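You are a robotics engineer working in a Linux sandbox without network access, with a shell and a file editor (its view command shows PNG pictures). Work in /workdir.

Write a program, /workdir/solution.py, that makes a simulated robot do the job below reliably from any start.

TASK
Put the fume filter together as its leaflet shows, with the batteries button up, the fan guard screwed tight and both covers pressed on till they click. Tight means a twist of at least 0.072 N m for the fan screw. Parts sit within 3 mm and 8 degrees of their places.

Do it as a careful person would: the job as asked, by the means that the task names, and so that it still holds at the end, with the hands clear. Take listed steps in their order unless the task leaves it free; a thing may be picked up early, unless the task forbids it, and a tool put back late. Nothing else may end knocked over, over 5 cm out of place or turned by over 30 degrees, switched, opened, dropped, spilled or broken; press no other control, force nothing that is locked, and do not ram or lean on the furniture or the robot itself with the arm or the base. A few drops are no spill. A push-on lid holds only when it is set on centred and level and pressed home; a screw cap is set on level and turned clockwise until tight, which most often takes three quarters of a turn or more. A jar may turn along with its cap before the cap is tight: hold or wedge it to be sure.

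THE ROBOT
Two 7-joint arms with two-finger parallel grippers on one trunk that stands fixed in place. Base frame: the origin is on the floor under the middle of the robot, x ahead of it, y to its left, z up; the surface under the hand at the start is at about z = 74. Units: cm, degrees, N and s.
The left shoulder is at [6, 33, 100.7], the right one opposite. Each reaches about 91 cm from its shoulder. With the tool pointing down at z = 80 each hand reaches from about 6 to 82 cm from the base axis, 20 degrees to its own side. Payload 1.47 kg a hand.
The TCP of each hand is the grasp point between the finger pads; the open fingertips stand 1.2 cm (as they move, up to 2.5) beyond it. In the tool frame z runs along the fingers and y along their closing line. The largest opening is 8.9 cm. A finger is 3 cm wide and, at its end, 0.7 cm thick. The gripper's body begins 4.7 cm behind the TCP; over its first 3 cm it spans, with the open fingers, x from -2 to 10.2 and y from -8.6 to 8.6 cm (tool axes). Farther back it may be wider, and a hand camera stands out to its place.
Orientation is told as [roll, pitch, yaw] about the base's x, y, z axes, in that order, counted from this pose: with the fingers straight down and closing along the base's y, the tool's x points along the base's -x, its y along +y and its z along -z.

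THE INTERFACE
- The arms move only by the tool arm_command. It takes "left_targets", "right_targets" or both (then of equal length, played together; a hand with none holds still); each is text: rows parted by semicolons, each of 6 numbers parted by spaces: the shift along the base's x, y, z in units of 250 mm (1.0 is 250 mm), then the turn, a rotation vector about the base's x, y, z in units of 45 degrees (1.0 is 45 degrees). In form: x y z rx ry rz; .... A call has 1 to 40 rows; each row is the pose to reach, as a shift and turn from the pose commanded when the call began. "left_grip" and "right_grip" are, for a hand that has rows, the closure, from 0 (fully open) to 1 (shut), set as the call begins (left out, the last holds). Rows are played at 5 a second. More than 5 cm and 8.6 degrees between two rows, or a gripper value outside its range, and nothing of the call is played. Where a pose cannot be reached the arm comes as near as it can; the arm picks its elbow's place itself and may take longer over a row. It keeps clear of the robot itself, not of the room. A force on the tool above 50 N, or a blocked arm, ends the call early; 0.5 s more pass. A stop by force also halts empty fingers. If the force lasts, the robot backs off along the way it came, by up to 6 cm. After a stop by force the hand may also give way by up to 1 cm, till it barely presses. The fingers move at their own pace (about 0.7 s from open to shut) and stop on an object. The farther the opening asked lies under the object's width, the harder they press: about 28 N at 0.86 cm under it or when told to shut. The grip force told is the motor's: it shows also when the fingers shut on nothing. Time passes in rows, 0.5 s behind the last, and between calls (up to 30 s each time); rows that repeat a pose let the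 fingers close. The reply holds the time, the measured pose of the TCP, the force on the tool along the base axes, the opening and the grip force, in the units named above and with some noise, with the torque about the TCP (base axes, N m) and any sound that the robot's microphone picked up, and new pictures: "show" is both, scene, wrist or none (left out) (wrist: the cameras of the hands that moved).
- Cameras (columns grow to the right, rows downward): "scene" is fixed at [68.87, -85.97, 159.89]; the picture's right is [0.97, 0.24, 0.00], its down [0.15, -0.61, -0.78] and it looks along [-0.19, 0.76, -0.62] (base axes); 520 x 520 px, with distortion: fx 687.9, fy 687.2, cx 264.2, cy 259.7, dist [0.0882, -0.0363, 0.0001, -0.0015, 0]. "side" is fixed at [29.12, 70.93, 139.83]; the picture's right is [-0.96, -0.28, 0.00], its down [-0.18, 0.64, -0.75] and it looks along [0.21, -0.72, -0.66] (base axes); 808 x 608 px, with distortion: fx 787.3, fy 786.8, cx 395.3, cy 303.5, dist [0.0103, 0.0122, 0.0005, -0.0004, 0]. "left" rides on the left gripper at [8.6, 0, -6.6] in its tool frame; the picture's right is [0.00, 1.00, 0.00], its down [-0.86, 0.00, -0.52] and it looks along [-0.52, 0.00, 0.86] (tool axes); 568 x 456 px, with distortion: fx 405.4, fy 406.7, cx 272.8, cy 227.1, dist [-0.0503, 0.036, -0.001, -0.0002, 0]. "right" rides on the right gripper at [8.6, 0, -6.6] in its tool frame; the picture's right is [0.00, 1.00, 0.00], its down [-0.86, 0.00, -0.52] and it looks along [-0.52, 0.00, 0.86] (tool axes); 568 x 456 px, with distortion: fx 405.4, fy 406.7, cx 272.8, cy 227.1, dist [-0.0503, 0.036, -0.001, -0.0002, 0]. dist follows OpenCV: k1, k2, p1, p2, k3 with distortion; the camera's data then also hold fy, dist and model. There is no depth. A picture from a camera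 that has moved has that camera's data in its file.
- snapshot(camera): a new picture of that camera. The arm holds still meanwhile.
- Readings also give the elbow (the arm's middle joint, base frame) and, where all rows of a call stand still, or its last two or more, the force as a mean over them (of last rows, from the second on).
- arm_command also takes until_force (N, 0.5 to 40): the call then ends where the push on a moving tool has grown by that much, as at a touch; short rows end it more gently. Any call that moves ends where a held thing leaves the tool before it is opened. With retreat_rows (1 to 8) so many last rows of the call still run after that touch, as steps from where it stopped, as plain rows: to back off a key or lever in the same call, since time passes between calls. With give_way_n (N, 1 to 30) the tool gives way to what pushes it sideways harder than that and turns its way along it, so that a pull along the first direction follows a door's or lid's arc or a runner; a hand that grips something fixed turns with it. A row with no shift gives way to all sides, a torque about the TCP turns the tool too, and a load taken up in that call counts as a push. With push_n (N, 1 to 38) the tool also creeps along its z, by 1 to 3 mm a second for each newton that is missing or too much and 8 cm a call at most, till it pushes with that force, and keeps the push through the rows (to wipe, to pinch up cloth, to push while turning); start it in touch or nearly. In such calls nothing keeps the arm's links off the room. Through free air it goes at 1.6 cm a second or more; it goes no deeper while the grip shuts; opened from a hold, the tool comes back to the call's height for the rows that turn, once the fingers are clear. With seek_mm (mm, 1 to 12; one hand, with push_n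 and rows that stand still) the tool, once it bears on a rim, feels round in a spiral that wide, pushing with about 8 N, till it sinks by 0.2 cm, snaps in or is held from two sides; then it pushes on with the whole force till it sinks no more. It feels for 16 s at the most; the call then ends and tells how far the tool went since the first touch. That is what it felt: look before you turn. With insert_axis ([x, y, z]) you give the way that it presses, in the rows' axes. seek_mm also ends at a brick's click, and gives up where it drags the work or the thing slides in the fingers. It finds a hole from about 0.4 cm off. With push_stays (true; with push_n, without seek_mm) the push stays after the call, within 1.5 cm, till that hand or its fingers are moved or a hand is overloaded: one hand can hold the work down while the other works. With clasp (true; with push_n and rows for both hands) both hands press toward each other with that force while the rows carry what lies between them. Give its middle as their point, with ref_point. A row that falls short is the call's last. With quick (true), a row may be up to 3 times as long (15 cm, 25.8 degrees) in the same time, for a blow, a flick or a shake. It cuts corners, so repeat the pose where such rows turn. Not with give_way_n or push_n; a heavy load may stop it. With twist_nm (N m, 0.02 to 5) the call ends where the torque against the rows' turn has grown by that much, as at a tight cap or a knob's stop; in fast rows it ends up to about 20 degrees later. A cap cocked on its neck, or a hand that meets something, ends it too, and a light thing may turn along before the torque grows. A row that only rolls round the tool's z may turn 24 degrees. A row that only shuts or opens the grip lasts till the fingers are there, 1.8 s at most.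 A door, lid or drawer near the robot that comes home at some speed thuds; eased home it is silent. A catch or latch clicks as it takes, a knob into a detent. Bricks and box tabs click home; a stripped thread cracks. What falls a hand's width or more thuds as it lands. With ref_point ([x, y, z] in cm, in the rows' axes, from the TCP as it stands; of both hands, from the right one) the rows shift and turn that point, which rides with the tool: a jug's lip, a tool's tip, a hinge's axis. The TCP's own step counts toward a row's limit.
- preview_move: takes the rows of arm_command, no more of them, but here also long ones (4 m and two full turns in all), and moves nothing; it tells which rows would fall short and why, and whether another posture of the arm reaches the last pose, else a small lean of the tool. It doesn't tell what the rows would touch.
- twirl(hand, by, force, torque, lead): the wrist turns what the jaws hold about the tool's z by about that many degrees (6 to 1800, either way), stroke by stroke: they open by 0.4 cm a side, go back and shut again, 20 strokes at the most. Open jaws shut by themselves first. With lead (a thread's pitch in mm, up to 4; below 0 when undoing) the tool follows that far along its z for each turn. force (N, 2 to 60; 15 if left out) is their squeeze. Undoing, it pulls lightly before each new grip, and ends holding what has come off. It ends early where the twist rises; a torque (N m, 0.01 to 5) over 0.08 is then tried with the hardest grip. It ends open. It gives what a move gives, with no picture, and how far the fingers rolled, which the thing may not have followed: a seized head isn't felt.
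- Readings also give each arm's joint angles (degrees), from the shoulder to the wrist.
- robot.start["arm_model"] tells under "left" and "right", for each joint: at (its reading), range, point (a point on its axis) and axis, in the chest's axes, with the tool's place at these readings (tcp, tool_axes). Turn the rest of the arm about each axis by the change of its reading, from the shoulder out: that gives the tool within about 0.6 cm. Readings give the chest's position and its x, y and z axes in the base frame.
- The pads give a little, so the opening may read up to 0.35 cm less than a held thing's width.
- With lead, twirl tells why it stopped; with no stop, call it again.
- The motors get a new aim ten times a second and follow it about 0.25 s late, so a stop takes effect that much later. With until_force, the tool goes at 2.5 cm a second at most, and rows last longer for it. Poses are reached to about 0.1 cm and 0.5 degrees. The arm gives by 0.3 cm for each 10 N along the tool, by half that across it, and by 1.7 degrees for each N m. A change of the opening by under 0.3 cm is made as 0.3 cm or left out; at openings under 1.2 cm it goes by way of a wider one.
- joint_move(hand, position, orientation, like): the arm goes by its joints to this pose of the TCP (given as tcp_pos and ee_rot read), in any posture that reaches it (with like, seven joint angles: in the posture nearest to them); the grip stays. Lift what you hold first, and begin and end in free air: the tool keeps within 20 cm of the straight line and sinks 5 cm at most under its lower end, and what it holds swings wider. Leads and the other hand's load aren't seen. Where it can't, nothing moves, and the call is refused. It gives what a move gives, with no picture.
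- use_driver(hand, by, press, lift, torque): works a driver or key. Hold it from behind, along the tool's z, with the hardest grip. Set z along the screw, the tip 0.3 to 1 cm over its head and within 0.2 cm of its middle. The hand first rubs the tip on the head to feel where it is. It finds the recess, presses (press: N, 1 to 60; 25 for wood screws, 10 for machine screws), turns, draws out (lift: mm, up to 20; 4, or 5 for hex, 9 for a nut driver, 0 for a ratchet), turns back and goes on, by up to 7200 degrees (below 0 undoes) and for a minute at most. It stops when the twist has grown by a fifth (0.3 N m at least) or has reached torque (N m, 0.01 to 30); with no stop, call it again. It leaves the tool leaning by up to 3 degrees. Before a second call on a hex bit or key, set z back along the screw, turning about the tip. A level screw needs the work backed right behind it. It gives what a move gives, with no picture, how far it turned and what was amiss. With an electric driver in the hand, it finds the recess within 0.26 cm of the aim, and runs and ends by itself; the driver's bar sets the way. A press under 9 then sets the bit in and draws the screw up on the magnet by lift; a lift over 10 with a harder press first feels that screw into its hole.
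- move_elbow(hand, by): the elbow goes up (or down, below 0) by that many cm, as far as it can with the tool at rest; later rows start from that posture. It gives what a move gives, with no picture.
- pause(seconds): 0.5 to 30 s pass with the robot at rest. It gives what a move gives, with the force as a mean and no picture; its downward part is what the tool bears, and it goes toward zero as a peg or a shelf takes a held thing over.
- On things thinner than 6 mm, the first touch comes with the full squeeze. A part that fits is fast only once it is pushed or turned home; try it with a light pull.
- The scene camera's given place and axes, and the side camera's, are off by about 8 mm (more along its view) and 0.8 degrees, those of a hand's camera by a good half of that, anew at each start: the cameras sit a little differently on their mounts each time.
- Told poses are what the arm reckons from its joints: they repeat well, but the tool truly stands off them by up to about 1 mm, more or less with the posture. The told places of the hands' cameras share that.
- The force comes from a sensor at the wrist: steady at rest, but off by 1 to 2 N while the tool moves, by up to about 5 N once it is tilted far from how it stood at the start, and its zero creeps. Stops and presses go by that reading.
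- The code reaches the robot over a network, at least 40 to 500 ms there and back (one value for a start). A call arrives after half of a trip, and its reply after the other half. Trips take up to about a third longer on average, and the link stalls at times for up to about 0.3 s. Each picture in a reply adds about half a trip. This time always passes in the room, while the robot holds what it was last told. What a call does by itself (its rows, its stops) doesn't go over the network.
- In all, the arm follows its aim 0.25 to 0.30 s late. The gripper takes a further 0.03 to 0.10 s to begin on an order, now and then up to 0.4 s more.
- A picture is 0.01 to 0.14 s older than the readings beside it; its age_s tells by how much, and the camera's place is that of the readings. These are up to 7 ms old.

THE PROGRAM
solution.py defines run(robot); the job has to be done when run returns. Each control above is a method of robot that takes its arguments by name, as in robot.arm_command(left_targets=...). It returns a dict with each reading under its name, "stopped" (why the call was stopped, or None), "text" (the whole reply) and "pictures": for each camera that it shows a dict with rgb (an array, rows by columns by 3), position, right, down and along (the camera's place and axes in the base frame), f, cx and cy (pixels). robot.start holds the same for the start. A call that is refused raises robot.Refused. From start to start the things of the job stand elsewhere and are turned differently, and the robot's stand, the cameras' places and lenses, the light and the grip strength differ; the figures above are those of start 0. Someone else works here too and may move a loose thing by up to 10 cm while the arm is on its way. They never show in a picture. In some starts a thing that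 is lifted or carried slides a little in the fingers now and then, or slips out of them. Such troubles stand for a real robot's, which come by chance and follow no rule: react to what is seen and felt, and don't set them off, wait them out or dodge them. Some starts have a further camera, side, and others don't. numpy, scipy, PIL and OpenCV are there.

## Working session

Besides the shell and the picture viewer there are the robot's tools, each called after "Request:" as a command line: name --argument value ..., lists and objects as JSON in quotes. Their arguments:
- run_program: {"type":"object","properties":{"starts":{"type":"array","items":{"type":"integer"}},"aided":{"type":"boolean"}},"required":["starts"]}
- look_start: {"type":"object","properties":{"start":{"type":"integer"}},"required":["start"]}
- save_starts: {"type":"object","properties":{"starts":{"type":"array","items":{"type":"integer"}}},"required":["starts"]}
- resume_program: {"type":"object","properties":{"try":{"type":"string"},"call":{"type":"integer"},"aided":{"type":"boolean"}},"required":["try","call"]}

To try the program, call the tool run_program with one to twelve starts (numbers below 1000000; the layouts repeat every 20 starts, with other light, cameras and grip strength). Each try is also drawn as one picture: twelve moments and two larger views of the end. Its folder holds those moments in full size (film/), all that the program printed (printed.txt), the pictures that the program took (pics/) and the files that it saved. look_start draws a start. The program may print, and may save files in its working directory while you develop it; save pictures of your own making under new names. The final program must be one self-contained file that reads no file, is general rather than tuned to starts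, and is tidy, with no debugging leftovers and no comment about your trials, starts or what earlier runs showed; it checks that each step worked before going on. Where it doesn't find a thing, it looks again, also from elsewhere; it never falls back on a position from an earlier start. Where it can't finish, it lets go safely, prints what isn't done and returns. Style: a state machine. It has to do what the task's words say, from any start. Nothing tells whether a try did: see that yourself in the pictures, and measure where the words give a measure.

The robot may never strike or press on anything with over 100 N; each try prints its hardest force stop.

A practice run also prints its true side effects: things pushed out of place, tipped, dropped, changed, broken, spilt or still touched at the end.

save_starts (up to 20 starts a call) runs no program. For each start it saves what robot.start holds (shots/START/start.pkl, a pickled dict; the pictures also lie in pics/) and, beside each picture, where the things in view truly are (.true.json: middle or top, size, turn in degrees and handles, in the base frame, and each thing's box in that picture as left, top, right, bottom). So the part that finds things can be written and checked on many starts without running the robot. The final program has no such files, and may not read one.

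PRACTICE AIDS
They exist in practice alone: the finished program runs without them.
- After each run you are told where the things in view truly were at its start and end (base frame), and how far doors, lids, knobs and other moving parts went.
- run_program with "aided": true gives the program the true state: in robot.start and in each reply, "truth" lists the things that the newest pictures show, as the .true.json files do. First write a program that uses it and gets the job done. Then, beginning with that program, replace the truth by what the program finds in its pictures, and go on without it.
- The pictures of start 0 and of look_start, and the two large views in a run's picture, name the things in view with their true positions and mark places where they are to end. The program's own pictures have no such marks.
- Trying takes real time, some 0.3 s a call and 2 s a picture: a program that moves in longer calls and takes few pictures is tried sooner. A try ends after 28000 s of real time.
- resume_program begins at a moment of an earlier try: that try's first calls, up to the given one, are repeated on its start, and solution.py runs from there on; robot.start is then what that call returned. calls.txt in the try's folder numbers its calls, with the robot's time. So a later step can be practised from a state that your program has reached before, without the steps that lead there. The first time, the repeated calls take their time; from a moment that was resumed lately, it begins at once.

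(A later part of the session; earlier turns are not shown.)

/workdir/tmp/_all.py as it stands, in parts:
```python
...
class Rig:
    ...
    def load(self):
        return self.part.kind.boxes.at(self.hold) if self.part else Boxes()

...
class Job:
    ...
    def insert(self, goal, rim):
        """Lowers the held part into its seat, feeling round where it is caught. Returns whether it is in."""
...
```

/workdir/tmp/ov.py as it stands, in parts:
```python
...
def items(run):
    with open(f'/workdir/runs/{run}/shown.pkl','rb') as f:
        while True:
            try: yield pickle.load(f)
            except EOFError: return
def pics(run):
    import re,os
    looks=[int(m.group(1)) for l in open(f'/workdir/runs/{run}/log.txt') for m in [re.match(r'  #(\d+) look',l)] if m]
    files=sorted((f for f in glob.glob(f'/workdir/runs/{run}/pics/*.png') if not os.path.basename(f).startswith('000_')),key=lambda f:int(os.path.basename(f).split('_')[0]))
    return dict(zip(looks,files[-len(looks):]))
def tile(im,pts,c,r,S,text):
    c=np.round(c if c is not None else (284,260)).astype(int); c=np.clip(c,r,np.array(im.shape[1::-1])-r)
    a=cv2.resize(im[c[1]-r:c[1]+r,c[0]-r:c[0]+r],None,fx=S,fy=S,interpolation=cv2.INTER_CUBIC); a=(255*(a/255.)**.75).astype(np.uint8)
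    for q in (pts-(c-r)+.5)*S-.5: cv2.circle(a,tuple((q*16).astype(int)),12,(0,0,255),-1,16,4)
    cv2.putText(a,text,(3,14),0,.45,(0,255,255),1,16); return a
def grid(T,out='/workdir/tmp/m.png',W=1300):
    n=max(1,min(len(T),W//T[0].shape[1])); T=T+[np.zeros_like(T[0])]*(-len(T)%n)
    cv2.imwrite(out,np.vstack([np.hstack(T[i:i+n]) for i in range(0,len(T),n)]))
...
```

```bash
cd /workdir && grep -n "" runs/031_start23/log.txt | sed -n '/TAKE @366/,/RECOVER @399/p' | cut -c1-260; cat tmp/ov.py; grep -n "DRIVER" src/d_things.py
```

```text
544:== TAKE @366 screwdriver setbacks=0 cpu=54 wall=785
545:  #367 t=551.0 l joint_mov n=1 {} p=[39.96, 21.08, 96.34] r=[7.0, -17.0, 34.4] f=[-0.2, -0.2, -0.2] w=1.76 j=[30, -22, 0, 141, -21, 62, -105]  
546:  #368 t=553.2 l joint_mov n=1 {} p=[28.08, 50.11, 105.01] r=[0.0, -0.3, 60.0] f=[-0.2, -0.4, -0.3] w=1.76 j=[-35, -40, -2, 138, -1, 82, -156]  
547:  #369 t=554.4 r arm_comma n=1 {'grip': 0.449} p=[28.04, -49.98, 104.97] r=[0.1, -0.1, -60.2] f=[0.1, -0.3, -0.9] w=4.89 j=[-35, -40, -2, 138, -1, 82, -156]  
548:  #370 t=556.3 r joint_mov n=1 {} p=[47.03, -29.11, 89.17] r=[0.5, 0.1, -75.0] f=[0.2, 0.0, -1.1] w=4.89 j=[4, -6, 1, 136, 0, 49, -100]  
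549:  #371 look right
550:sight [-0.22  0.    0.02 -0.13  0.63  2.57] 0.34
551:  #372 t=559.4 r arm_comma n=6 {'until_force': 4} p=[46.87, -29.1, 83.28] r=[0.2, 0.5, -72.5] f=[0.3, -0.5, -1.0] w=4.89 j=[4, 1, 1, 140, 1, 38, -103]  
552:  #373 look right
553:sight [ 0.02  0.09 -0.    1.   -0.89  3.17] 0.26
554:  #374 t=560.5 r arm_comma n=2 {'until_force': 4} p=[46.94, -29.08, 82.8] r=[0.0, 0.3, -72.3] f=[0.4, -0.2, -1.0] w=4.89 j=[4, 2, 1, 140, 0, 38, -103]  
555:at take [ 0.02  0.03 -0.03  0.14 -0.05 -0.08]
556:  #375 t=562.0 r arm_comma n=1 {'grip': 1.0} p=[46.93, -29.08, 82.82] r=[0.0, 0.3, -72.3] f=[0.2, -0.3, -1.0] w=3.48 j=[4, 2, 1, 140, 0, 38, -103]  
557:  #376 t=563.2 r arm_comma n=3 {} p=[46.99, -29.13, 86.83] r=[0.0, 0.3, -72.3] f=[0.1, -0.5, -1.6] w=3.48 j=[4, -3, 1, 138, 0, 45, -103]  
558:== DRIVE @376 screwdriver setbacks=0 cpu=54 wall=803
559:  #377 t=566.2 r arm_comma n=12 {} p=[59.25, -7.98, 93.61] r=[0.1, 0.1, -90.0] f=[0.1, -0.4, -1.7] w=3.48 j=[18, 24, 9, 90, -4, 66, -62]  
560:  #378 look right
561:  #379 t=567.9 r arm_comma n=3 {'until_force': 5} p=[59.26, -8.03, 90.99] r=[0.1, 0.1, -90.0] f=[0.3, -0.3, -1.8] w=3.48 j=[18, 26, 9, 92, -4, 62, -62]  
562:  #380 look right
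563:hold screwdriver [-0.01 -0.   -0.   -0.06 -0.25  0.  ] 0.33 0.34 252
564:housing [-0.   -0.07  0.    0.   -0.   -0.8 ] 0.76 535
565:guard [ 0.02 -0.01 -0.04  0.    0.18 -0.08] 0.95 338
566:hole 1.2
567:  #381 t=569.4 r arm_comma n=1 {} p=[59.28, -8.02, 90.6] r=[0.1, 0.1, -90.0] f=[0.2, -0.4, -1.4] w=3.48 j=[18, 26, 9, 93, -4, 61, -62]  
568:  #382 t=570.4 r arm_comma n=2 {} p=[59.11, -8.08, 90.1] r=[0.1, 0.1, -90.0] f=[0.1, -0.5, -1.3] w=3.48 j=[18, 26, 9, 94, -4, 61, -62]  
569:  #383 t=571.2 r arm_comma n=1 {} p=[59.15, -8.02, 89.62] r=[-0.1, -0.4, -89.9] f=[0.3, -0.2, -1.7] w=3.48 j=[18, 26, 9, 94, -5, 60, -62]  
570:  #384 t=629.5 r use_drive n=1 {'by': 3600, 'press': 10, 'lift': 4, 'torque': 0.11} p=[59.08, -8.1, 88.84] r=[-0.6, 1.1, 37.9] f=[-0.2, -0.1, -1.4] w=3.48 j=[45, 29, -24, 93, 12, 61, 160]  {'turned': 744.0}
571: tip [5.66 2.6  2.41]
572:  #385 t=678.0 r use_drive n=1 {'by': 3600, 'press': 10, 'lift': 4, 'torque': 0.11} p=[59.25, -8.0, 88.25] r=[-0.6, 2.9, -156.7] f=[0.2, 0.0, 0.0] w=3.48 j=[20, 25, 6, 99, -2, 54, 3] has grown {'turned': 803.0}
573:opped: the twist has grown tip [5.22 3.1  1.83]
574:  #386 t=679.1 r arm_comma n=3 {} p=[59.2, -7.97, 91.25] r=[-0.6, 2.9, -156.7] f=[0.5, 0.2, -1.5] w=3.48 j=[20, 23, 6, 96, -2, 58, 3]  
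575:  #387 t=681.2 r joint_mov n=1 {} p=[59.26, -7.96, 92.02] r=[0.0, -0.1, -89.8] f=[0.3, -0.4, -1.4] w=3.48 j=[26, 25, 0, 91, 0, 64, -65]  
576:  #388 t=682.4 r arm_comma n=3 {} p=[53.7, -8.0, 93.53] r=[0.0, -0.1, -90.0] f=[0.3, -0.2, -1.7] w=3.48 j=[27, 15, 1, 104, 0, 62, -62]  
577:  #389 look right
578:  #390 t=684.1 r arm_comma n=3 {'until_force': 5} p=[53.76, -7.93, 91.01] r=[0.0, -0.1, -90.0] f=[0.4, -0.3, -1.3] w=3.48 j=[27, 16, 1, 106, 0, 58, -62]  
579:  #391 look right
580:hold screwdriver [ 0.    0.02  0.   -0.15 -0.31 -0.01] 0.22 0.33 252
581:  #392 t=685.4 r arm_comma n=2 {} p=[53.77, -7.94, 93.56] r=[0.0, -0.1, -89.9] f=[0.4, -0.1, -1.5] w=3.48 j=[27, 15, 1, 104, 0, 62, -62]  
582:  #393 look right
583:  #394 t=687.0 r arm_comma n=3 {'until_force': 5} p=[53.75, -7.92, 91.02] r=[0.0, -0.1, -90.0] f=[-0.2, -0.1, -1.2] w=3.43 j=[27, 16, 1, 106, 0, 58, -62]  
584:  #395 look right
585:hold screwdriver [ 0.02  0.03  0.   -0.15 -0.15 -0.01] 0.22 0.32 252
586:== FIT @395 screwdriver setbacks=0 cpu=55 wall=1068
587:  #396 t=690.2 r arm_comma n=11 {} p=[46.7, -28.97, 89.31] r=[0.1, 0.2, -76.0] f=[0.2, 0.0, -1.4] w=3.43 j=[13, -6, -8, 136, -1, 49, -98]  
588:  #397 look right
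589:  #398 t=691.9 r arm_comma n=3 {'until_force': 5} p=[46.75, -28.97, 86.74] r=[0.1, 0.2, -75.6] f=[-0.2, -0.4, -1.3] w=3.43 j=[13, -3, -8, 138, 0, 45, -99]  
590:  #399 look right
591:hold screwdriver [ 0.    0.02  0.   -0.09 -0.29 -0.01] 0.24 0.35 252
592:TROUBLE the part is not seen in the fingers
593:== RECOVER @399 screwdriver setbacks=1 cpu=55 wall=1074
"""ov.py run calls(a-b or a,b) [labels] [radius] [scale]: overlay crops"""
import sys,pickle,glob,cv2,numpy as np
def items(run):
    with open(f'/workdir/runs/{run}/shown.pkl','rb') as f:
        while True:
            try: yield pickle.load(f)
            except EOFError: return
def pics(run):
    import re,os
    looks=[int(m.group(1)) for l in open(f'/workdir/runs/{run}/log.txt') for m in [re.match(r'  #(\d+) look',l)] if m]
    files=sorted((f for f in glob.glob(f'/workdir/runs/{run}/pics/*.png') if not os.path.basename(f).startswith('000_')),key=lambda f:int(os.path.basename(f).split('_')[0]))
    return dict(zip(looks,files[-len(looks):]))
def tile(im,pts,c,r,S,text):
    c=np.round(c if c is not None else (284,260)).astype(int); c=np.clip(c,r,np.array(im.shape[1::-1])-r)
    a=cv2.resize(im[c[1]-r:c[1]+r,c[0]-r:c[0]+r],None,fx=S,fy=S,interpolation=cv2.INTER_CUBIC); a=(255*(a/255.)**.75).astype(np.uint8)
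    for q in (pts-(c-r)+.5)*S-.5: cv2.circle(a,tuple((q*16).astype(int)),12,(0,0,255),-1,16,4)
    cv2.putText(a,text,(3,14),0,.45,(0,255,255),1,16); return a
def grid(T,out='/workdir/tmp/m.png',W=1300):
    n=max(1,min(len(T),W//T[0].shape[1])); T=T+[np.zeros_like(T[0])]*(-len(T)%n)
    cv2.imwrite(out,np.vstack([np.hstack(T[i:i+n]) for i in range(0,len(T),n)]))
if __name__=='__main__':
    T=[]; r=int(sys.argv[1]); S=float(sys.argv[2])
    for spec in sys.argv[3:]:
        run,calls,*lab=spec.split(':'); P=pics(run)
        want=set()
        for c in calls.split(','): a,*b=map(int,c.split('-')); want|=set(range(a,(b or [a])[0]+1))
        seen=set()
        for n,label,pts,c,*_ in items(run):
            if n in want and (not lab or label in lab[0].split(',')): T.append(tile(cv2.imread(P[n]),pts,c,r,S,f'{run[9:]} {n} {label}')); seen.add(n)
        if not lab or 'raw' in lab[0]: T+=[tile(cv2.imread(P[n]),np.zeros((0,2)),None,r,S,f'{run[9:]} {n}') for n in sorted(want) if n in P and n not in seen]
    grid(T)
191:DRIVER_TIP = -4.75
192:DRIVER = Kind("screwdriver", 1, (3.1, 3.3, 9.5), ("yellow", "dark"),
193:              handle_edges() + Edges.cylinder(0.25, DRIVER_TIP + 0.4, -0.3),
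195:              Boxes.rod(1.7, 1.4, 4.75) + Boxes.rod(1.35, -0.3, 1.4) + Boxes.rod(0.3, DRIVER_TIP, -0.3),
200:KINDS = (DRIVER, FAN, BLUE_COVER, GREEN_COVER, GUARD, BATTERY, CARTRIDGE, FILTER, SCREW)  # as searched for
201:STAND = shift(26.5, -9.5, BOARD_TOP - DRIVER_TIP)
```

```bash
cd /workdir && cat src/d_things.py
```

```text
# --------------------------------------------------------------------------- the things
# The housing's frame lies in the middle of its deck, with x toward the fan.

DECK = 78.5            # where the search for the housing begins
BOARD_TOP, TABLE_TOP, COLLAR = -3.6, -4.5, 0.4
FAN_X, SCREW_Y, WELL_X, WELL_Y = 5.5, 2.7, -7.4, 1.2
SLOTS = ((-4.4, 1.08), (-2.5, 1.68), (-0.3, 1.68))
SLOT_LENGTH = 4.68


def housing_edges():
    edges = Edges.rectangle(np.zeros(3), 18.4, 8.0) + Edges.ring(FAN_X * X, 1.99, 1)
    for side in (-1, 1):
        edges += Edges.ring(np.array([FAN_X, side * SCREW_Y, 0]), 0.245, 1)
        edges += Edges.ring(np.array([WELL_X, side * WELL_Y, COLLAR]), 0.935, 1)
    for x, width in SLOTS:
        edges += Edges.rectangle(np.array([x, 0, COLLAR]), width, SLOT_LENGTH, 1)
    return edges


HOUSING_EDGES = housing_edges()
HOUSING_BOXES = Boxes.spanning((-9.2, 9.2, -4, 4, BOARD_TOP, 0), (-5.2, 1.0, -2.6, 2.6, 0, COLLAR),
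                               (-8.7, -6.1, -2.45, 2.45, 0, COLLAR),
                               (2.65, 8.35, -2, 2, 0, COLLAR), (4, 7, -3.75, 3.75, 0, COLLAR))
BOARD = (-33, 33, -22, 11)
BOARD_BOXES = Boxes.spanning((*BOARD, TABLE_TOP, BOARD_TOP))
BENCH_BOXES = BOARD_BOXES + Boxes.spanning((-80, 80, -60, 60, -12, TABLE_TOP))
UNSEEN_BOXES = Boxes.spanning(  # whatever else may lie beyond the board's ends
    (-80, BOARD[0] - 4, -30, 20, TABLE_TOP, -0.3), (BOARD[1] + 4, 80, -30, 20, TABLE_TOP, -0.3))
BLOCK_BOXES = Boxes.spanning(  # the wooden blocks that are fixed to the board
    (-10.05, 10.05, -3.5, -1.5, BOARD_TOP, -2.9), (-10.05, 10.05, 1.5, 3.5, BOARD_TOP, -2.9),
    (-8.7, -6.7, -4.85, 4.85, BOARD_TOP, -2.9), (6.7, 8.7, -4.85, 4.85, BOARD_TOP, -2.9),
    (13.6, 19.4, -9.7, -7.3, BOARD_TOP, -2.3), (25.3, 27.7, -10.7, -8.3, BOARD_TOP, -0.6),
    (-27.7, -27.05, -7.2, -4.8, BOARD_TOP, -2.5), (-25.95, -25.3, -7.2, -4.8, BOARD_TOP, -2.5))
LEAFLET_WIDTH, LEAFLET_LENGTH, LEAFLET_SLOPE = 42.0, 30.0, 62.0
LEAFLET_BOXES = Boxes.spanning((-LEAFLET_WIDTH / 2, LEAFLET_WIDTH / 2, 0, LEAFLET_LENGTH, -1.5, 0))


@dataclass(eq=False)
class Grip:
    """A way to hold a part: the tool's pose in its frame, with the fingertips level with the
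    point that is gripped; they go from least to most deeper."""
    pose: np.ndarray
    width: float
    least: float
    most: float
    cost: float
    fits: bool = False  # good for fitting the part into its seat

    @property
    def tilt(self):
        return angle_between(self.pose[:3, 2], -Z)

    def tool(self, depth):
        return self.pose @ shift(z=depth - fingertip(self.width))


def approach(across, tilt, offset=0.0, height=0.0, skew=0.0, lean=0.0):
    """The tool on an upright part: closing along one of its axes, tilted about that axis, turned by
    skew and tilted again by lean. It passes the point at a height on the part's axis by offset."""
    return frame(-Z, across, height * Z) @ turn(Y, -tilt) @ turn(Z, skew) @ turn(Y, -lean) @ shift(-offset)


@dataclass(eq=False)
class Kind:
    name: str
    count: int
    size: tuple
    colours: tuple  # names of Shades, the most telling first
    edges: Edges
    skin: np.ndarray
    boxes: Boxes
    turns: list  # the rotations that leave it the same
    rests: list  # the rotations in which it stays on a level surface, the handiest first
    grips: list
    tell: Edges = Edges()  # the edges that tell its top from its foot
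    trust: float = 0.15    # how much its colours count against its edges
    bulk: Boxes = None     # of a hollow part, what nothing can reach into

    @property
    def is_round(self):
        return self.turns is ROUND

    def hull(self):
        """The points on which it may rest."""
        return self.edges.points[::1 + len(self.edges.points) // 250]

    def resting(self, rest):
        """Its pose over a level surface on which it rests in this rotation."""
        return raised(rest, -place(rest, self.edges.points)[:, 2].min())


UPRIGHT, FLAT, ON_EDGE, UPSIDE_DOWN = np.eye(4), turn(Y, 90), turn(X, 90), turn(X, 180)
ROUND = [turn(Z, yaw) for yaw in range(0, 360, 15)]
HALF_TURN = [UPRIGHT, turn(Z, 180)]
ANY_END = HALF_TURN + [UPSIDE_DOWN, turn(Y, 180)]
HEAD, SCREW_TIP = 1.05, -1.3  # the middle of a screw's head and its tip, along the screw


def block_grips(size, bite, fitting, axes=(0, 1)):
    """Grips of a block, at least bite deep; fitting gives the cost of each axis that may fit it."""
    least, most = bite - size[2] / 2, min(size[2] / 2, 2.4 - size[2] / 2)
    grips = [Grip(approach((X, Y)[axis], 0, offset), size[axis], least, most,
                  fitting.get(axis, 0.5) + abs(offset), axis in fitting)
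             for axis in axes for offset in (0, 0.4, -0.4)]
    poses = [(approach((X, Y)[axis], side * tilt, offset), 1 + tilt / 30 + abs(offset))
             for axis in axes for side in (1, -1) for offset in (0, 0.6, -0.6)
             for tilt in (20, 35, 45, 60, 90, 120, 135, 180)]
    poses += [(approach((X, Y)[axis], 90, skew=skew, lean=lean), 5 + abs(lean) / 30)
              for axis in axes for skew in (90, -90) for lean in (0, 20, -20)]
    for pose, cost in poses:
        _, width, length = np.abs(pose[:3, :3].T) @ size
        grips.append(Grip(pose, width, bite - length / 2, min(0.6, 3.4 - length / 2), cost))
    return grips


def screw_grips():
    """A screw is fitted with its head in the pads' corner: so it goes from lying to upright in one move.
    The other grips only move it, and hold it by the head or from end to end."""
    grips = [Grip(approach(Y, tilt, -1.17, HEAD), 0.9, 0.15, 0.3, abs(tilt - 30) / 20, True)
             for tilt in (24, 28, 33, 38)]
    slants = [(0, offset) for offset in (0, 0.8, -0.8, 1.25, -1.25)] + [
        (side * lean, side * 1.15) for lean in (12, 24, 40, 56) for side in (1, -1)]
    for (lean, offset), side in itertools.product(slants, (1, -1)):
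        cost = 1 + abs(lean) / 20 + abs(offset) / 4
        grips += [Grip(approach(Y, side * 84, offset, HEAD, skew, lean), 0.9, 0.1, 0.47, cost + abs(skew) / 15)
                  for skew in (0, 20, -20, 40, -40)]
        grips += [Grip(approach(Y, 84, offset, 0, side * 90, lean), 2.6, 0.1, 0.47, cost + 4)]
    return grips


def block(name, count, size, colours, turns, bite, fitting, marks=Edges()):
    rests = [UPRIGHT, FLAT, ON_EDGE] + [UPSIDE_DOWN] * (turns is HALF_TURN)
    return Kind(name, count, size, colours, Edges.box(np.array(size) - 0.02) + marks, box_skin(size),
                Boxes(np.zeros(3), np.eye(3), np.array(size) / 2), turns, rests, block_grips(size, bite, fitting))


def cap(name, size, colours, bite, fitting, marks=Edges()):
    hollow = Edges.rectangle(-size[2] / 2 * Z, size[0] - 0.45, size[1] - 0.45, 1, -Z)
    top = Boxes((size[2] / 2 - 0.22) * Z, np.eye(3), (size[0] / 2, size[1] / 2, 0.22))
    return replace(block(name, 1, size, colours, HALF_TURN, bite, fitting, marks), tell=hollow, bulk=top)


def opening_edges(top, *rings):
    """The openings in the top of the fan or its guard."""
    edges = Edges.ring(top * Z, 2.1, 1)
    for radius, dark in rings:
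        edges += Edges.ring(top * Z, radius, dark)
    for side in (-1, 1):
        edges += Edges.ring(np.array([0, side * SCREW_Y, top]), 0.305, 1)
    return edges


BATTERY = Kind("battery", 2, (1.8, 1.8, 5.2), ("green",),
               Edges.cylinder(0.9, -2.57, 2.42) + Edges.ring(2.45 * Z, 0.69),
               round_skin(0.9, -2.6, 2.45, ends=False), Boxes.rod(0.9, -2.6, 2.6), ROUND,
               [UPRIGHT, FLAT, UPSIDE_DOWN], block_grips((1.8, 1.8, 5.2), 1.0, {1: 0}, (1,)),
               tell=Edges.ring(2.6 * Z, 0.28, rim=True) + Edges.wall(0.28, 2.45, 2.6))
FILTER = block("yellow filter", 1, (1.0, 4.6, 5.2), ("yellow",), ANY_END, 1.0, {0: 0, 1: 0.6})
FILTER.skin = FILTER.skin[(np.abs(FILTER.skin[:, 0, 1:]) > (1.9, 2.2)).any(1)]  # its frame alone is yellow
CARTRIDGE = block("carbon cartridge", 2, (1.6, 4.6, 5.2), ("dark",), ANY_END, 1.0, {1: 0})
FAN = block("fan", 1, (5.0, 6.8, 1.4), ("orange", "dark"), HALF_TURN, 0.6, {0: 0, 1: 0.2}, opening_edges(0.7))
GUARD = cap("fan guard", (5.6, 7.4, 0.9), ("grille",), 0.45, {0: 0, 1: 0.2},
            opening_edges(0.45, (1.73, -1), (1.5, 1), (1.17, -1), (0.95, 1)))
GUARD.skin = round_skin(2.0, -0.45, 0.45)[-12:]  # the grille alone tells it from the table
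BLUE_COVER = cap("blue cover", (6.7, 5.7, 2.4), ("blue",), 1.0, {1: 0})
GREEN_COVER = cap("green cover", (3.1, 5.4, 2.4), ("green",), 1.0, {1: 0})
HEAD_EDGES = Edges.cylinder(0.45, 0.82, 1.28, 0.1)
SHANK_EDGES = (Edges.wall(0.24, -1.2, 0.8, spacing=0.12) + Edges.ring(SCREW_TIP * Z, 0.16, normal=-Z, rim=True)
               + Edges(core=Boxes.rod(0.39, 0.84, 1.26)))
SCREW = Kind("screw", 2, (0.9, 0.9, 2.6), ("shiny",), HEAD_EDGES + SHANK_EDGES,
             np.r_[round_skin(0.45, 0.8, 1.3, 0.2), round_skin(0.24, SCREW_TIP, 0.8, 0.2, False)],
             Boxes.rod(0.45, 0.8, 1.3) + Boxes.rod(0.24, SCREW_TIP, 0.8), ROUND,
             [turn(Y, 84), UPSIDE_DOWN], screw_grips(), trust=0.3)


def handle_edges():
    """The driver's handle: square with round corners, black between a yellow collar and cap."""
    heights = np.array([-0.25, 0.05, 0.3, 0.77, 1.0, 1.25, 1.5, 1.8, 2.1, 2.4, 2.7, 3.0, 3.3, 3.6,
                        3.95, 4.25, 4.45, 4.6, 4.69, 4.74])
    radii = np.array([1.24, 1.34, 1.31, 1.25, 1.32, 1.41, 1.47, 1.54, 1.57, 1.59, 1.59, 1.59, 1.59, 1.6,
                      1.61, 1.53, 1.34, 1.07, 0.58, 0.02])
    outs = compass(36)
    outs = outs / (np.abs(outs) ** 2.8).sum(1, keepdims=True) ** (1 / 2.8) * (0.97, 1.03, 1)
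    return (Edges.skin(radii[:, None, None] * outs + heights[:, None, None] * Z, {3: 1, 14: -1})
            + Edges.ring(heights[0] * Z, 1.3, normal=-Z, rim=True)
            + Edges(core=Boxes.rod(1.05, -0.2, 4.4) + Boxes.rod(1.33, 1.9, 4.1)))


DRIVER_TIP = -4.75
DRIVER = Kind("screwdriver", 1, (3.1, 3.3, 9.5), ("yellow", "dark"),
              handle_edges() + Edges.cylinder(0.25, DRIVER_TIP + 0.4, -0.3),
              np.r_[round_skin(1.6, 1.3, 4.6, 0.6), round_skin(1.3, -0.25, 1.3, 0.6, False)],
              Boxes.rod(1.7, 1.4, 4.75) + Boxes.rod(1.35, -0.3, 1.4) + Boxes.rod(0.3, DRIVER_TIP, -0.3),
              [UPRIGHT], [turn(axis, 88) for axis in (Y, X, -Y, -X)],
              [Grip(approach(across, tilt, 0, 2.9), 3.1 + 0.2 * abs(across[1]), 1.0 - abs(tilt) / 60,
                    2.2 - abs(tilt) / 40, abs(tilt) / 20, abs(tilt) < 90)
               for across in (X, Y, -X, -Y) for tilt in (0, 30, -30, 45, -45, 60, -60, 90, -90)])
KINDS = (DRIVER, FAN, BLUE_COVER, GREEN_COVER, GUARD, BATTERY, CARTRIDGE, FILTER, SCREW)  # as searched for
STAND = shift(26.5, -9.5, BOARD_TOP - DRIVER_TIP)


@dataclass(eq=False)
class Part:
    kind: Kind
    pose: np.ndarray
    fitted: bool = False

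    @property
    def boxes(self):
        return self.kind.boxes.at(self.pose)
```

```bash
cd /workdir && python3 tmp/ov.py 210 1 031_start23:371,373,380,391,399 031_start27:330-480:hold 2>&1 | tail -3; grep "screwdriver" runs/031_start27/log.txt | grep -v "==" ; grep -h "hold screwdriver" runs/0[12]*/log.txt | awk '{print $(NF-2), $(NF-1)}' | sort | uniq -c | head -70 | column -c 200
```

```text
plan screwdriver right DRIVE tilt 0 w 3.3000000000000003 5.1 cost 0.26 [26.51 -9.58  1.15  0.61  0.08 13.42] [26.5  -9.5   1.15  0.    0.   13.42]
hold screwdriver [ 0.   -0.01  0.   -0.04 -0.04  0.02] 0.56 0.56 232
hold screwdriver [-0.21  0.01  0.01  0.01 -0.07 -0.  ] 0.55 0.54 226
hold screwdriver [-0.04  0.    0.   -0.02 -0.25 -0.01] 0.62 0.63 220bash: column: command not found
```

View /workdir/tmp/m.png

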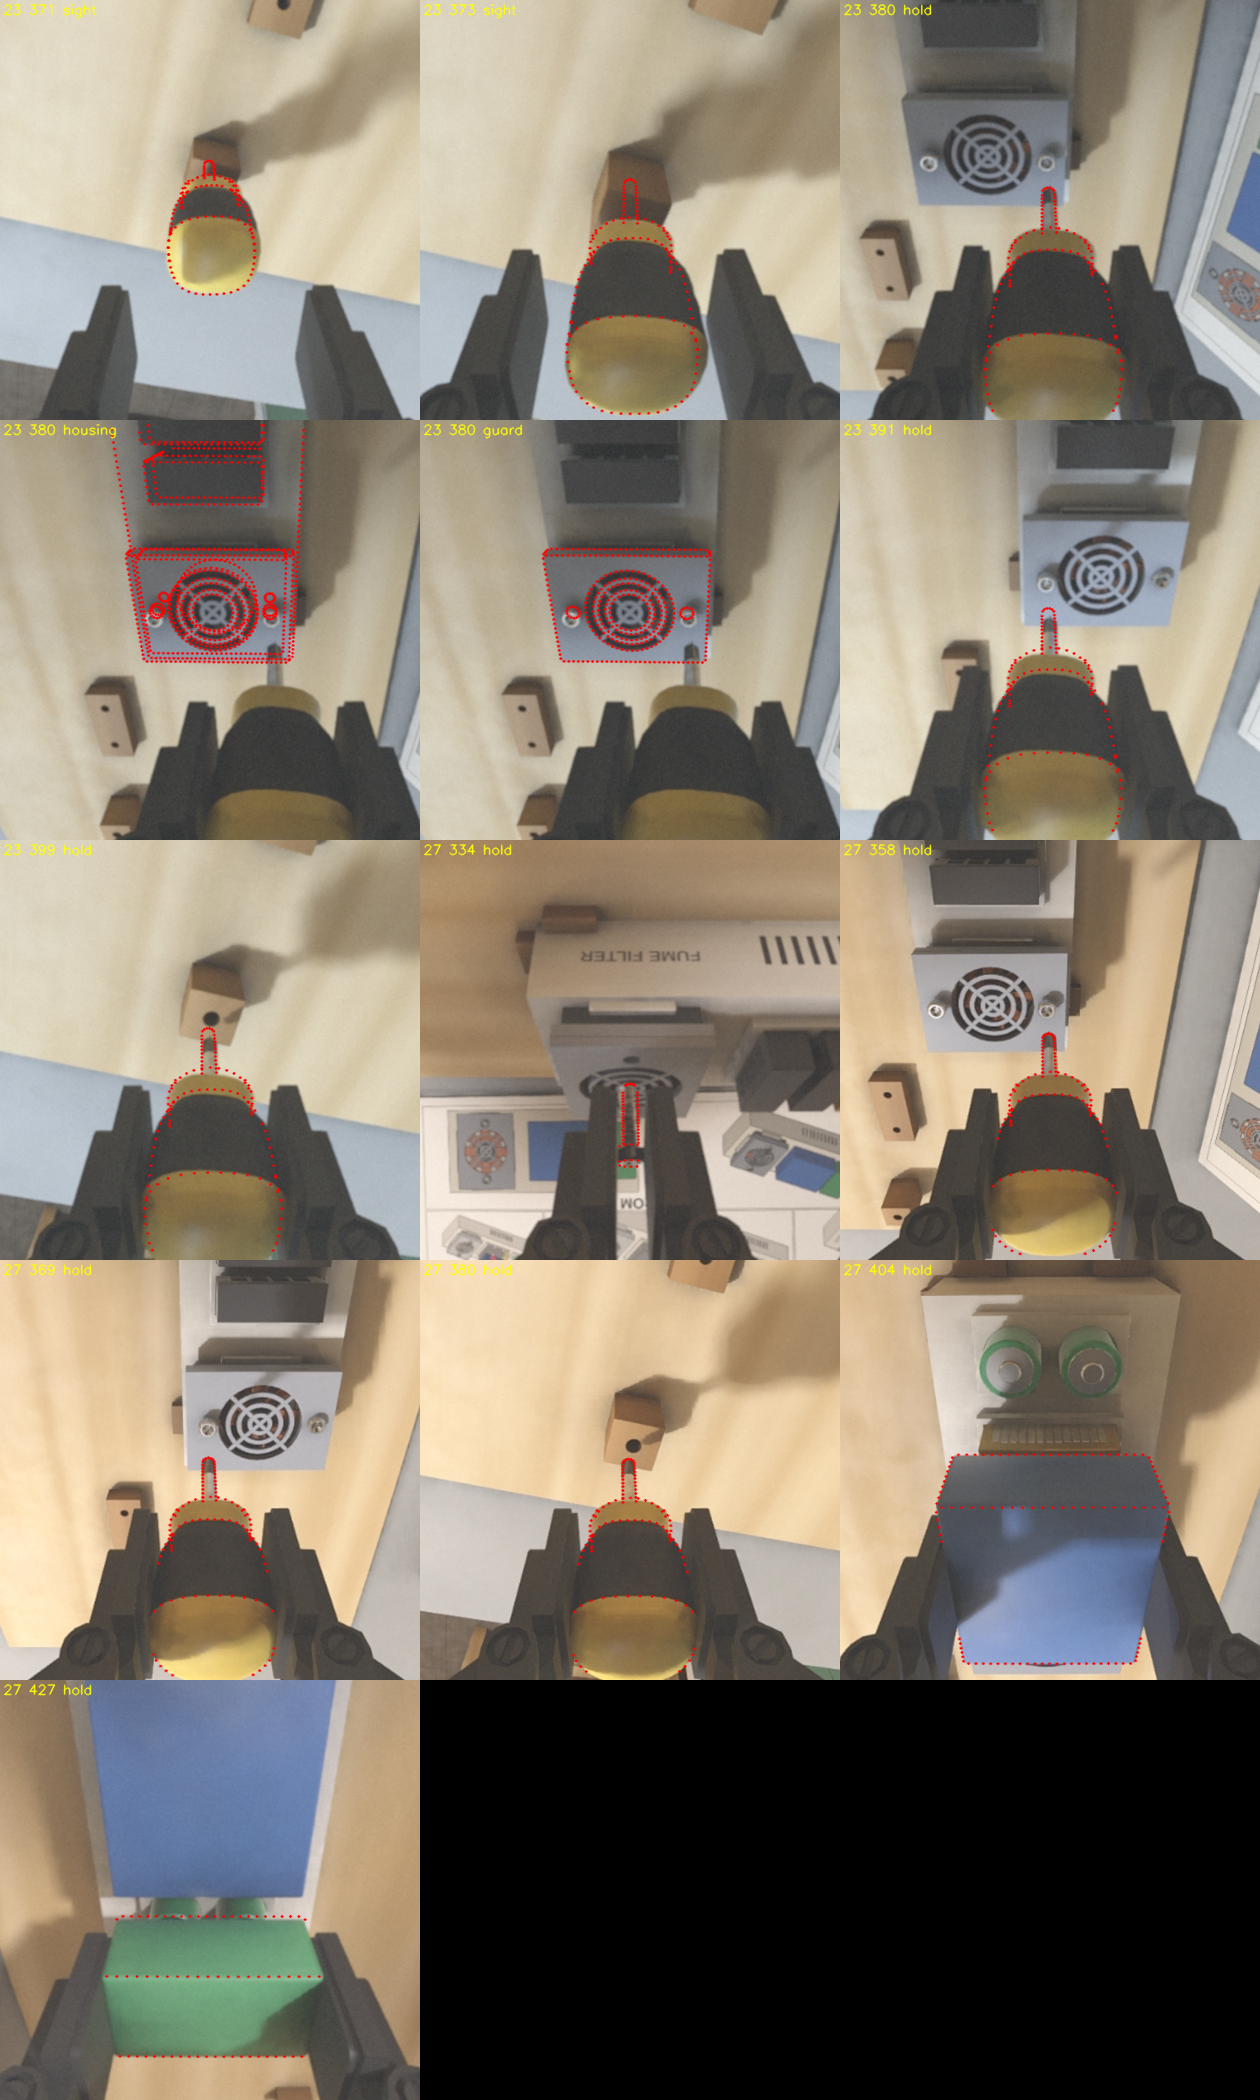

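```bash
cd /workdir && ls shots | head -50 | tr '\n' ' '; ls shots/0 shots/0/pics 2>/dev/null | head -20; python3 - <<'EOF'
import json,glob,os
for d in sorted(glob.glob('/workdir/shots/*'),key=lambda d:int(os.path.basename(d))):
    fs=glob.glob(d+'/**/*.true.json',recursive=True)
    for f in fs:
        t=json.load(open(f))
        t=t if isinstance(t,list) else t.get('things',t)
        r=[x for x in t if 'driver' in json.dumps(x)[:80]]
        if r: print(os.path.basename(d),{k:v for k,v in r[0].items() if k!='box'}); break
EOF
for f in runs/0*/log.txt; do awk -v f=$f '/plan screwdriver/{p=$7" "$8} /== DRIVE/{if(p!=""){print f,p,w; p=""}} /w=/{match($0,/ w=[0-9.]+/); w=substr($0,RSTART,RLENGTH)}' $f; done
```

```text
0 1 10 11 12 13 14 15 16 17 18 19 2 3 4 5 6 7 8 9 shots/0:
pics
start.pkl

shots/0/pics:
000_left.json
000_left.png
000_left.true.json
000_right.json
000_right.png
000_right.true.json
000_scene.json
000_scene.png
000_scene.true.json
000_side.json
000_side.png
000_side.true.json
0 {'name': 'stubby screwdriver', 'centre': [47.0, -18.6, 79.7], 'size': [9.5, 3.6, 3.3], 'yaw': 95.0, 'tilt': 83, 'foot_top_z': [74.8, 84.6], 'handles': [[47.0, -19.0, 82.3]]}
1 {'name': 'stubby screwdriver', 'centre': [52.0, -23.6, 79.7], 'size': [9.5, 3.6, 3.3], 'yaw': 95.0, 'tilt': 83, 'foot_top_z': [74.8, 84.6], 'handles': [[52.0, -24.0, 82.3]]}
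2 {'name': 'stubby screwdriver', 'centre': [52.0, -23.7, 79.7], 'size': [9.5, 3.6, 3.3], 'yaw': 95.0, 'tilt': 83, 'foot_top_z': [74.8, 84.6], 'handles': [[52.0, -24.0, 82.3]]}
3 {'name': 'stubby screwdriver', 'centre': [47.0, -28.6, 79.7], 'size': [9.5, 3.6, 3.3], 'yaw': 95.0, 'tilt': 83, 'foot_top_z': [74.8, 84.6], 'handles': [[47.0, -29.0, 82.3]]}
4 {'name': 'stubby screwdriver', 'centre': [52.0, -18.6, 79.7], 'size': [9.5, 3.6, 3.3], 'yaw': 95.0, 'tilt': 83, 'foot_top_z': [74.8, 84.6], 'handles': [[52.0, -19.0, 82.3]]}
5 {'name': 'stubby screwdriver', 'centre': [52.0, -23.6, 79.7], 'size': [9.5, 3.6, 3.3], 'yaw': 95.0, 'tilt': 83, 'foot_top_z': [74.8, 84.6], 'handles': [[52.0, -24.0, 82.3]]}
6 {'name': 'stubby screwdriver', 'centre': [52.0, -23.6, 79.7], 'size': [9.5, 3.6, 3.3], 'yaw': 95.0, 'tilt': 83, 'foot_top_z': [74.8, 84.6], 'handles': [[52.0, -24.0, 82.3]]}
7 {'name': 'stubby screwdriver', 'centre': [47.0, -33.6, 79.7], 'size': [9.5, 3.6, 3.3], 'yaw': 95.0, 'tilt': 83, 'foot_top_z': [74.8, 84.6], 'handles': [[47.0, -34.0, 82.3]]}
8 {'name': 'stubby screwdriver', 'centre': [42.0, -28.7, 79.7], 'size': [9.5, 3.6, 3.3], 'yaw': 95.0, 'tilt': 83, 'foot_top_z': [74.8, 84.6], 'handles': [[42.0, -29.0, 82.3]]}
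9 {'name': 'stubby screwdriver', 'centre': [42.0, -18.7, 79.7], 'size': [9.5, 3.6, 3.3], 'yaw': 95.0, 'tilt': 83, 'foot_top_z': [74.8, 84.6], 'handles': [[42.0, -19.0, 82.3]]}
10 {'name': 'stubby screwdriver', 'centre': [47.0, -33.6, 79.7], 'size': [9.5, 3.6, 3.3], 'yaw': 95.0, 'tilt': 83, 'foot_top_z': [74.8, 84.6], 'handles': [[47.0, -34.0, 82.3]]}
11 {'name': 'stubby screwdriver', 'centre': [57.0, -18.6, 79.7], 'size': [9.5, 3.6, 3.3], 'yaw': 95.0, 'tilt': 83, 'foot_top_z': [74.8, 84.6], 'handles': [[57.0, -19.0, 82.3]]}
12 {'name': 'stubby screwdriver', 'centre': [42.0, -28.7, 79.7], 'size': [9.5, 3.6, 3.3], 'yaw': 95.0, 'tilt': 83, 'foot_top_z': [74.8, 84.6], 'handles': [[42.0, -29.0, 82.3]]}
13 {'name': 'stubby screwdriver', 'centre': [47.0, -18.6, 79.7], 'size': [9.5, 3.6, 3.3], 'yaw': 95.0, 'tilt': 83, 'foot_top_z': [74.8, 84.6], 'handles': [[47.0, -19.0, 82.3]]}
14 {'name': 'stubby screwdriver', 'centre': [52.0, -18.6, 79.7], 'size': [9.5, 3.6, 3.3], 'yaw': 95.0, 'tilt': 83, 'foot_top_z': [74.8, 84.6], 'handles': [[52.0, -19.0, 82.3]]}
15 {'name': 'stubby screwdriver', 'centre': [52.0, -23.6, 79.7], 'size': [9.5, 3.6, 3.3], 'yaw': 95.0, 'tilt': 83, 'foot_top_z': [74.8, 84.6], 'handles': [[52.0, -24.0, 82.3]]}
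16 {'name': 'stubby screwdriver', 'centre': [37.0, -28.7, 79.7], 'size': [9.5, 3.6, 3.3], 'yaw': 95.0, 'tilt': 83, 'foot_top_z': [74.8, 84.6], 'handles': [[37.0, -29.0, 82.3]]}
17 {'name': 'stubby screwdriver', 'centre': [42.0, -23.7, 79.7], 'size': [9.5, 3.6, 3.3], 'yaw': 95.0, 'tilt': 83, 'foot_top_z': [74.8, 84.6], 'handles': [[42.0, -24.0, 82.3]]}
18 {'name': 'stubby screwdriver', 'centre': [52.0, -23.6, 79.7], 'size': [9.5, 3.6, 3.3], 'yaw': 95.0, 'tilt': 83, 'foot_top_z': [74.8, 84.6], 'handles': [[52.0, -24.0, 82.3]]}
19 {'name': 'stubby screwdriver', 'centre': [52.0, -23.6, 79.7], 'size': [9.5, 3.6, 3.3], 'yaw': 95.0, 'tilt': 83, 'foot_top_z': [74.8, 84.6], 'handles': [[52.0, -24.0, 82.3]]}
runs/022_start9/log.txt w 3.3  w=3.35
runs/023_start24/log.txt w 3.1  w=3.16
runs/023_start24/log.txt w 3.3000000000000003  w=3.35
runs/023_start24/log.txt w 3.1  w=3.16
runs/023_start24/log.txt w 3.1  w=3.16
runs/023_start24/log.txt w 3.1  w=3.16
runs/023_start24/log.txt w 3.1  w=3.16
runs/023_start24/log.txt w 3.1  w=3.2
runs/023_start24/log.txt w 3.1  w=3.16
runs/023_start24/log.txt w 3.1  w=3.16
runs/023_start24/log.txt w 3.1  w=3.16
runs/024_start21/log.txt w 3.1  w=3.15
runs/024_start25/log.txt w 3.3000000000000003  w=3.36
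runs/024_start53/log.txt w 3.3000000000000003  w=3.36
runs/031_start23/log.txt w 3.1  w=3.48
runs/031_start27/log.txt w 3.3000000000000003  w=3.36
```

```bash
cd /workdir && grep "driver " runs/031_start23/log.txt | head -3; grep "^driver" runs/0*/log.txt; grep -A3 "TAKE.*screwdriver" runs/031_start27/log.txt | head; python3 - <<'EOF'
import sys; sys.path.insert(0,'/workdir/tmp')
import ov,cv2,numpy as np
T=[]
for run,calls in (('031_start23',(371,373)),('031_start27',None)):
    P=ov.pics(run)
    its=[(n,l,p,c) for n,l,p,c,*_ in ov.items(run) if l=='sight']
    if calls is None: calls=[n for n,l,p,c in its if 340<n<356]
    for n,l,p,c in its:
        if n in calls: T.append(ov.tile(cv2.imread(P[n]),np.zeros((0,2)),c+(0,40),105,3,f'{run} {n}'))
ov.grid(T)
EOF
```

```text
driver [ 26.51  -9.55   1.15   0.79  -0.24 104.82] 0.4448700114938541
== PLAN @366 screwdriver setbacks=0 cpu=53 wall=785
plan screwdriver right DRIVE tilt 0 w 3.1 4.9 cost 0.26 [ 26.51  -9.55   1.15   0.79  -0.24 104.82] [ 26.5   -9.5    1.15   0.     0.   104.82]
runs/013_start4/log.txt:driver [26.443 -9.579  1.156 -0.125 -0.236  9.467] 0.5585489626283999 108
runs/022_start0/log.txt:driver [26.48 -9.58  1.15 -0.74  0.2   0.28] 0.37586150405676816
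runs/022_start13/log.txt:driver [26.54 -9.42  1.06 -0.13  0.06 14.09] 0.3851269853332843
runs/022_start4/log.txt:driver [26.58 -9.55  1.03 -0.41 -0.4  13.97] 0.417436728584458
runs/022_start9/log.txt:driver [26.51 -9.55  1.12 -0.27 -0.66 11.66] 0.39185306777794643
runs/022_start9/log.txt:driver [26.44 -9.58  1.23  0.32 -0.77 16.62] 0.610014494822931
runs/022_start9/log.txt:driver [26.26 -9.38  1.16 -1.82 -2.28  1.74] 0.4120688898621275
runs/022_start9/log.txt:driver [26.32 -9.4   1.14 -2.12 -2.48 -0.41] 0.4245110026289245
runs/022_start9/log.txt:driver [26.18 -9.43  1.2  -2.17 -0.79 18.85] 0.4876667181003993
runs/023_start20/log.txt:driver [26.51 -9.52  1.16  0.33  0.42  5.08] 0.5105544970621483
runs/023_start20/log.txt:driver [26.48 -9.57  1.16  0.29 -0.41 13.14] 0.7316287271063143
runs/023_start20/log.txt:driver [26.44 -9.53  1.16  0.13 -0.1   7.87] 0.4684494895275361
runs/023_start24/log.txt:driver [26.51 -9.54  1.15  0.68  0.14  2.61] 0.4979007184654805
runs/023_start33/log.txt:driver [26.52 -9.51  1.16 -0.07  0.26  6.66] 0.5538893915595112
runs/024_start21/log.txt:driver [26.52 -9.57  1.15  0.43 -0.42 97.57] 0.45963290390331435
runs/024_start25/log.txt:driver [26.52 -9.55  1.16  0.33  0.03 11.  ] 0.4848296466155408
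runs/024_start34/log.txt:driver [ 26.52  -9.56   1.14   0.59   0.01 104.36] 0.55320017461584
runs/024_start36/log.txt:driver [ 26.53  -9.53   1.15   0.79  -0.23 104.47] 0.5768517306476969
runs/024_start42/log.txt:driver [26.51 -9.49  1.17 -0.23 -0.04 10.93] 0.495565963983088
runs/024_start42/log.txt:driver [26.5  -9.5   1.15  0.    0.    0.  ] 0.0
runs/024_start42/log.txt:driver [26.5  -9.51  1.15  0.11 -0.02  9.81] 0.5287406335114972
runs/024_start42/log.txt:driver [26.52 -9.47  1.15 -0.16 -0.01 10.99] 0.5836037097259921
runs/024_start42/log.txt:driver [26.5  -9.5   1.15 -0.    0.    0.  ] 0.0
runs/024_start42/log.txt:driver [26.52 -9.46  1.16 -0.19 -0.07 15.95] 0.5762004488634516
runs/024_start53/log.txt:driver [26.53 -9.52  1.15  0.31  0.09  9.74] 0.5381436767966405
runs/031_start22/log.txt:driver [26.5  -9.56  1.15  0.49 -0.26  8.12] 0.47309835519339655
runs/031_start23/log.txt:driver [ 26.51  -9.55   1.15   0.79  -0.24 104.82] 0.4448700114938541
runs/031_start26/log.txt:driver [26.52 -9.55  1.16  0.37  0.3  13.01] 0.5065555106111306
runs/031_start27/log.txt:driver [26.51 -9.58  1.15  0.61  0.08 13.42] 0.5537743878054247
== TAKE @344 screwdriver setbacks=0 cpu=47 wall=839
  #345 t=645.7 l joint_mov n=1 {} p=[39.93, 18.42, 96.34] r=[6.8, -16.1, 33.9] f=[0.4, 0.0, -0.6] w=1.79 j=[33, -19, 0, 138, -20, 62, -103]  
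  #346 t=648.1 l joint_mov n=1 {} p=[28.17, 49.87, 105.01] r=[0.0, -0.2, 59.9] f=[0.2, 0.7, -0.3] w=1.79 j=[-35, -40, -2, 138, -1, 82, -156]  
  #347 t=649.6 r arm_comma n=1 {'grip': 0.426} p=[28.02, -50.02, 105.01] r=[0.0, -0.1, -60.0] f=[0.4, 0.2, -0.3] w=5.09 j=[-35, -40, -2, 138, -1, 82, -156]  
```

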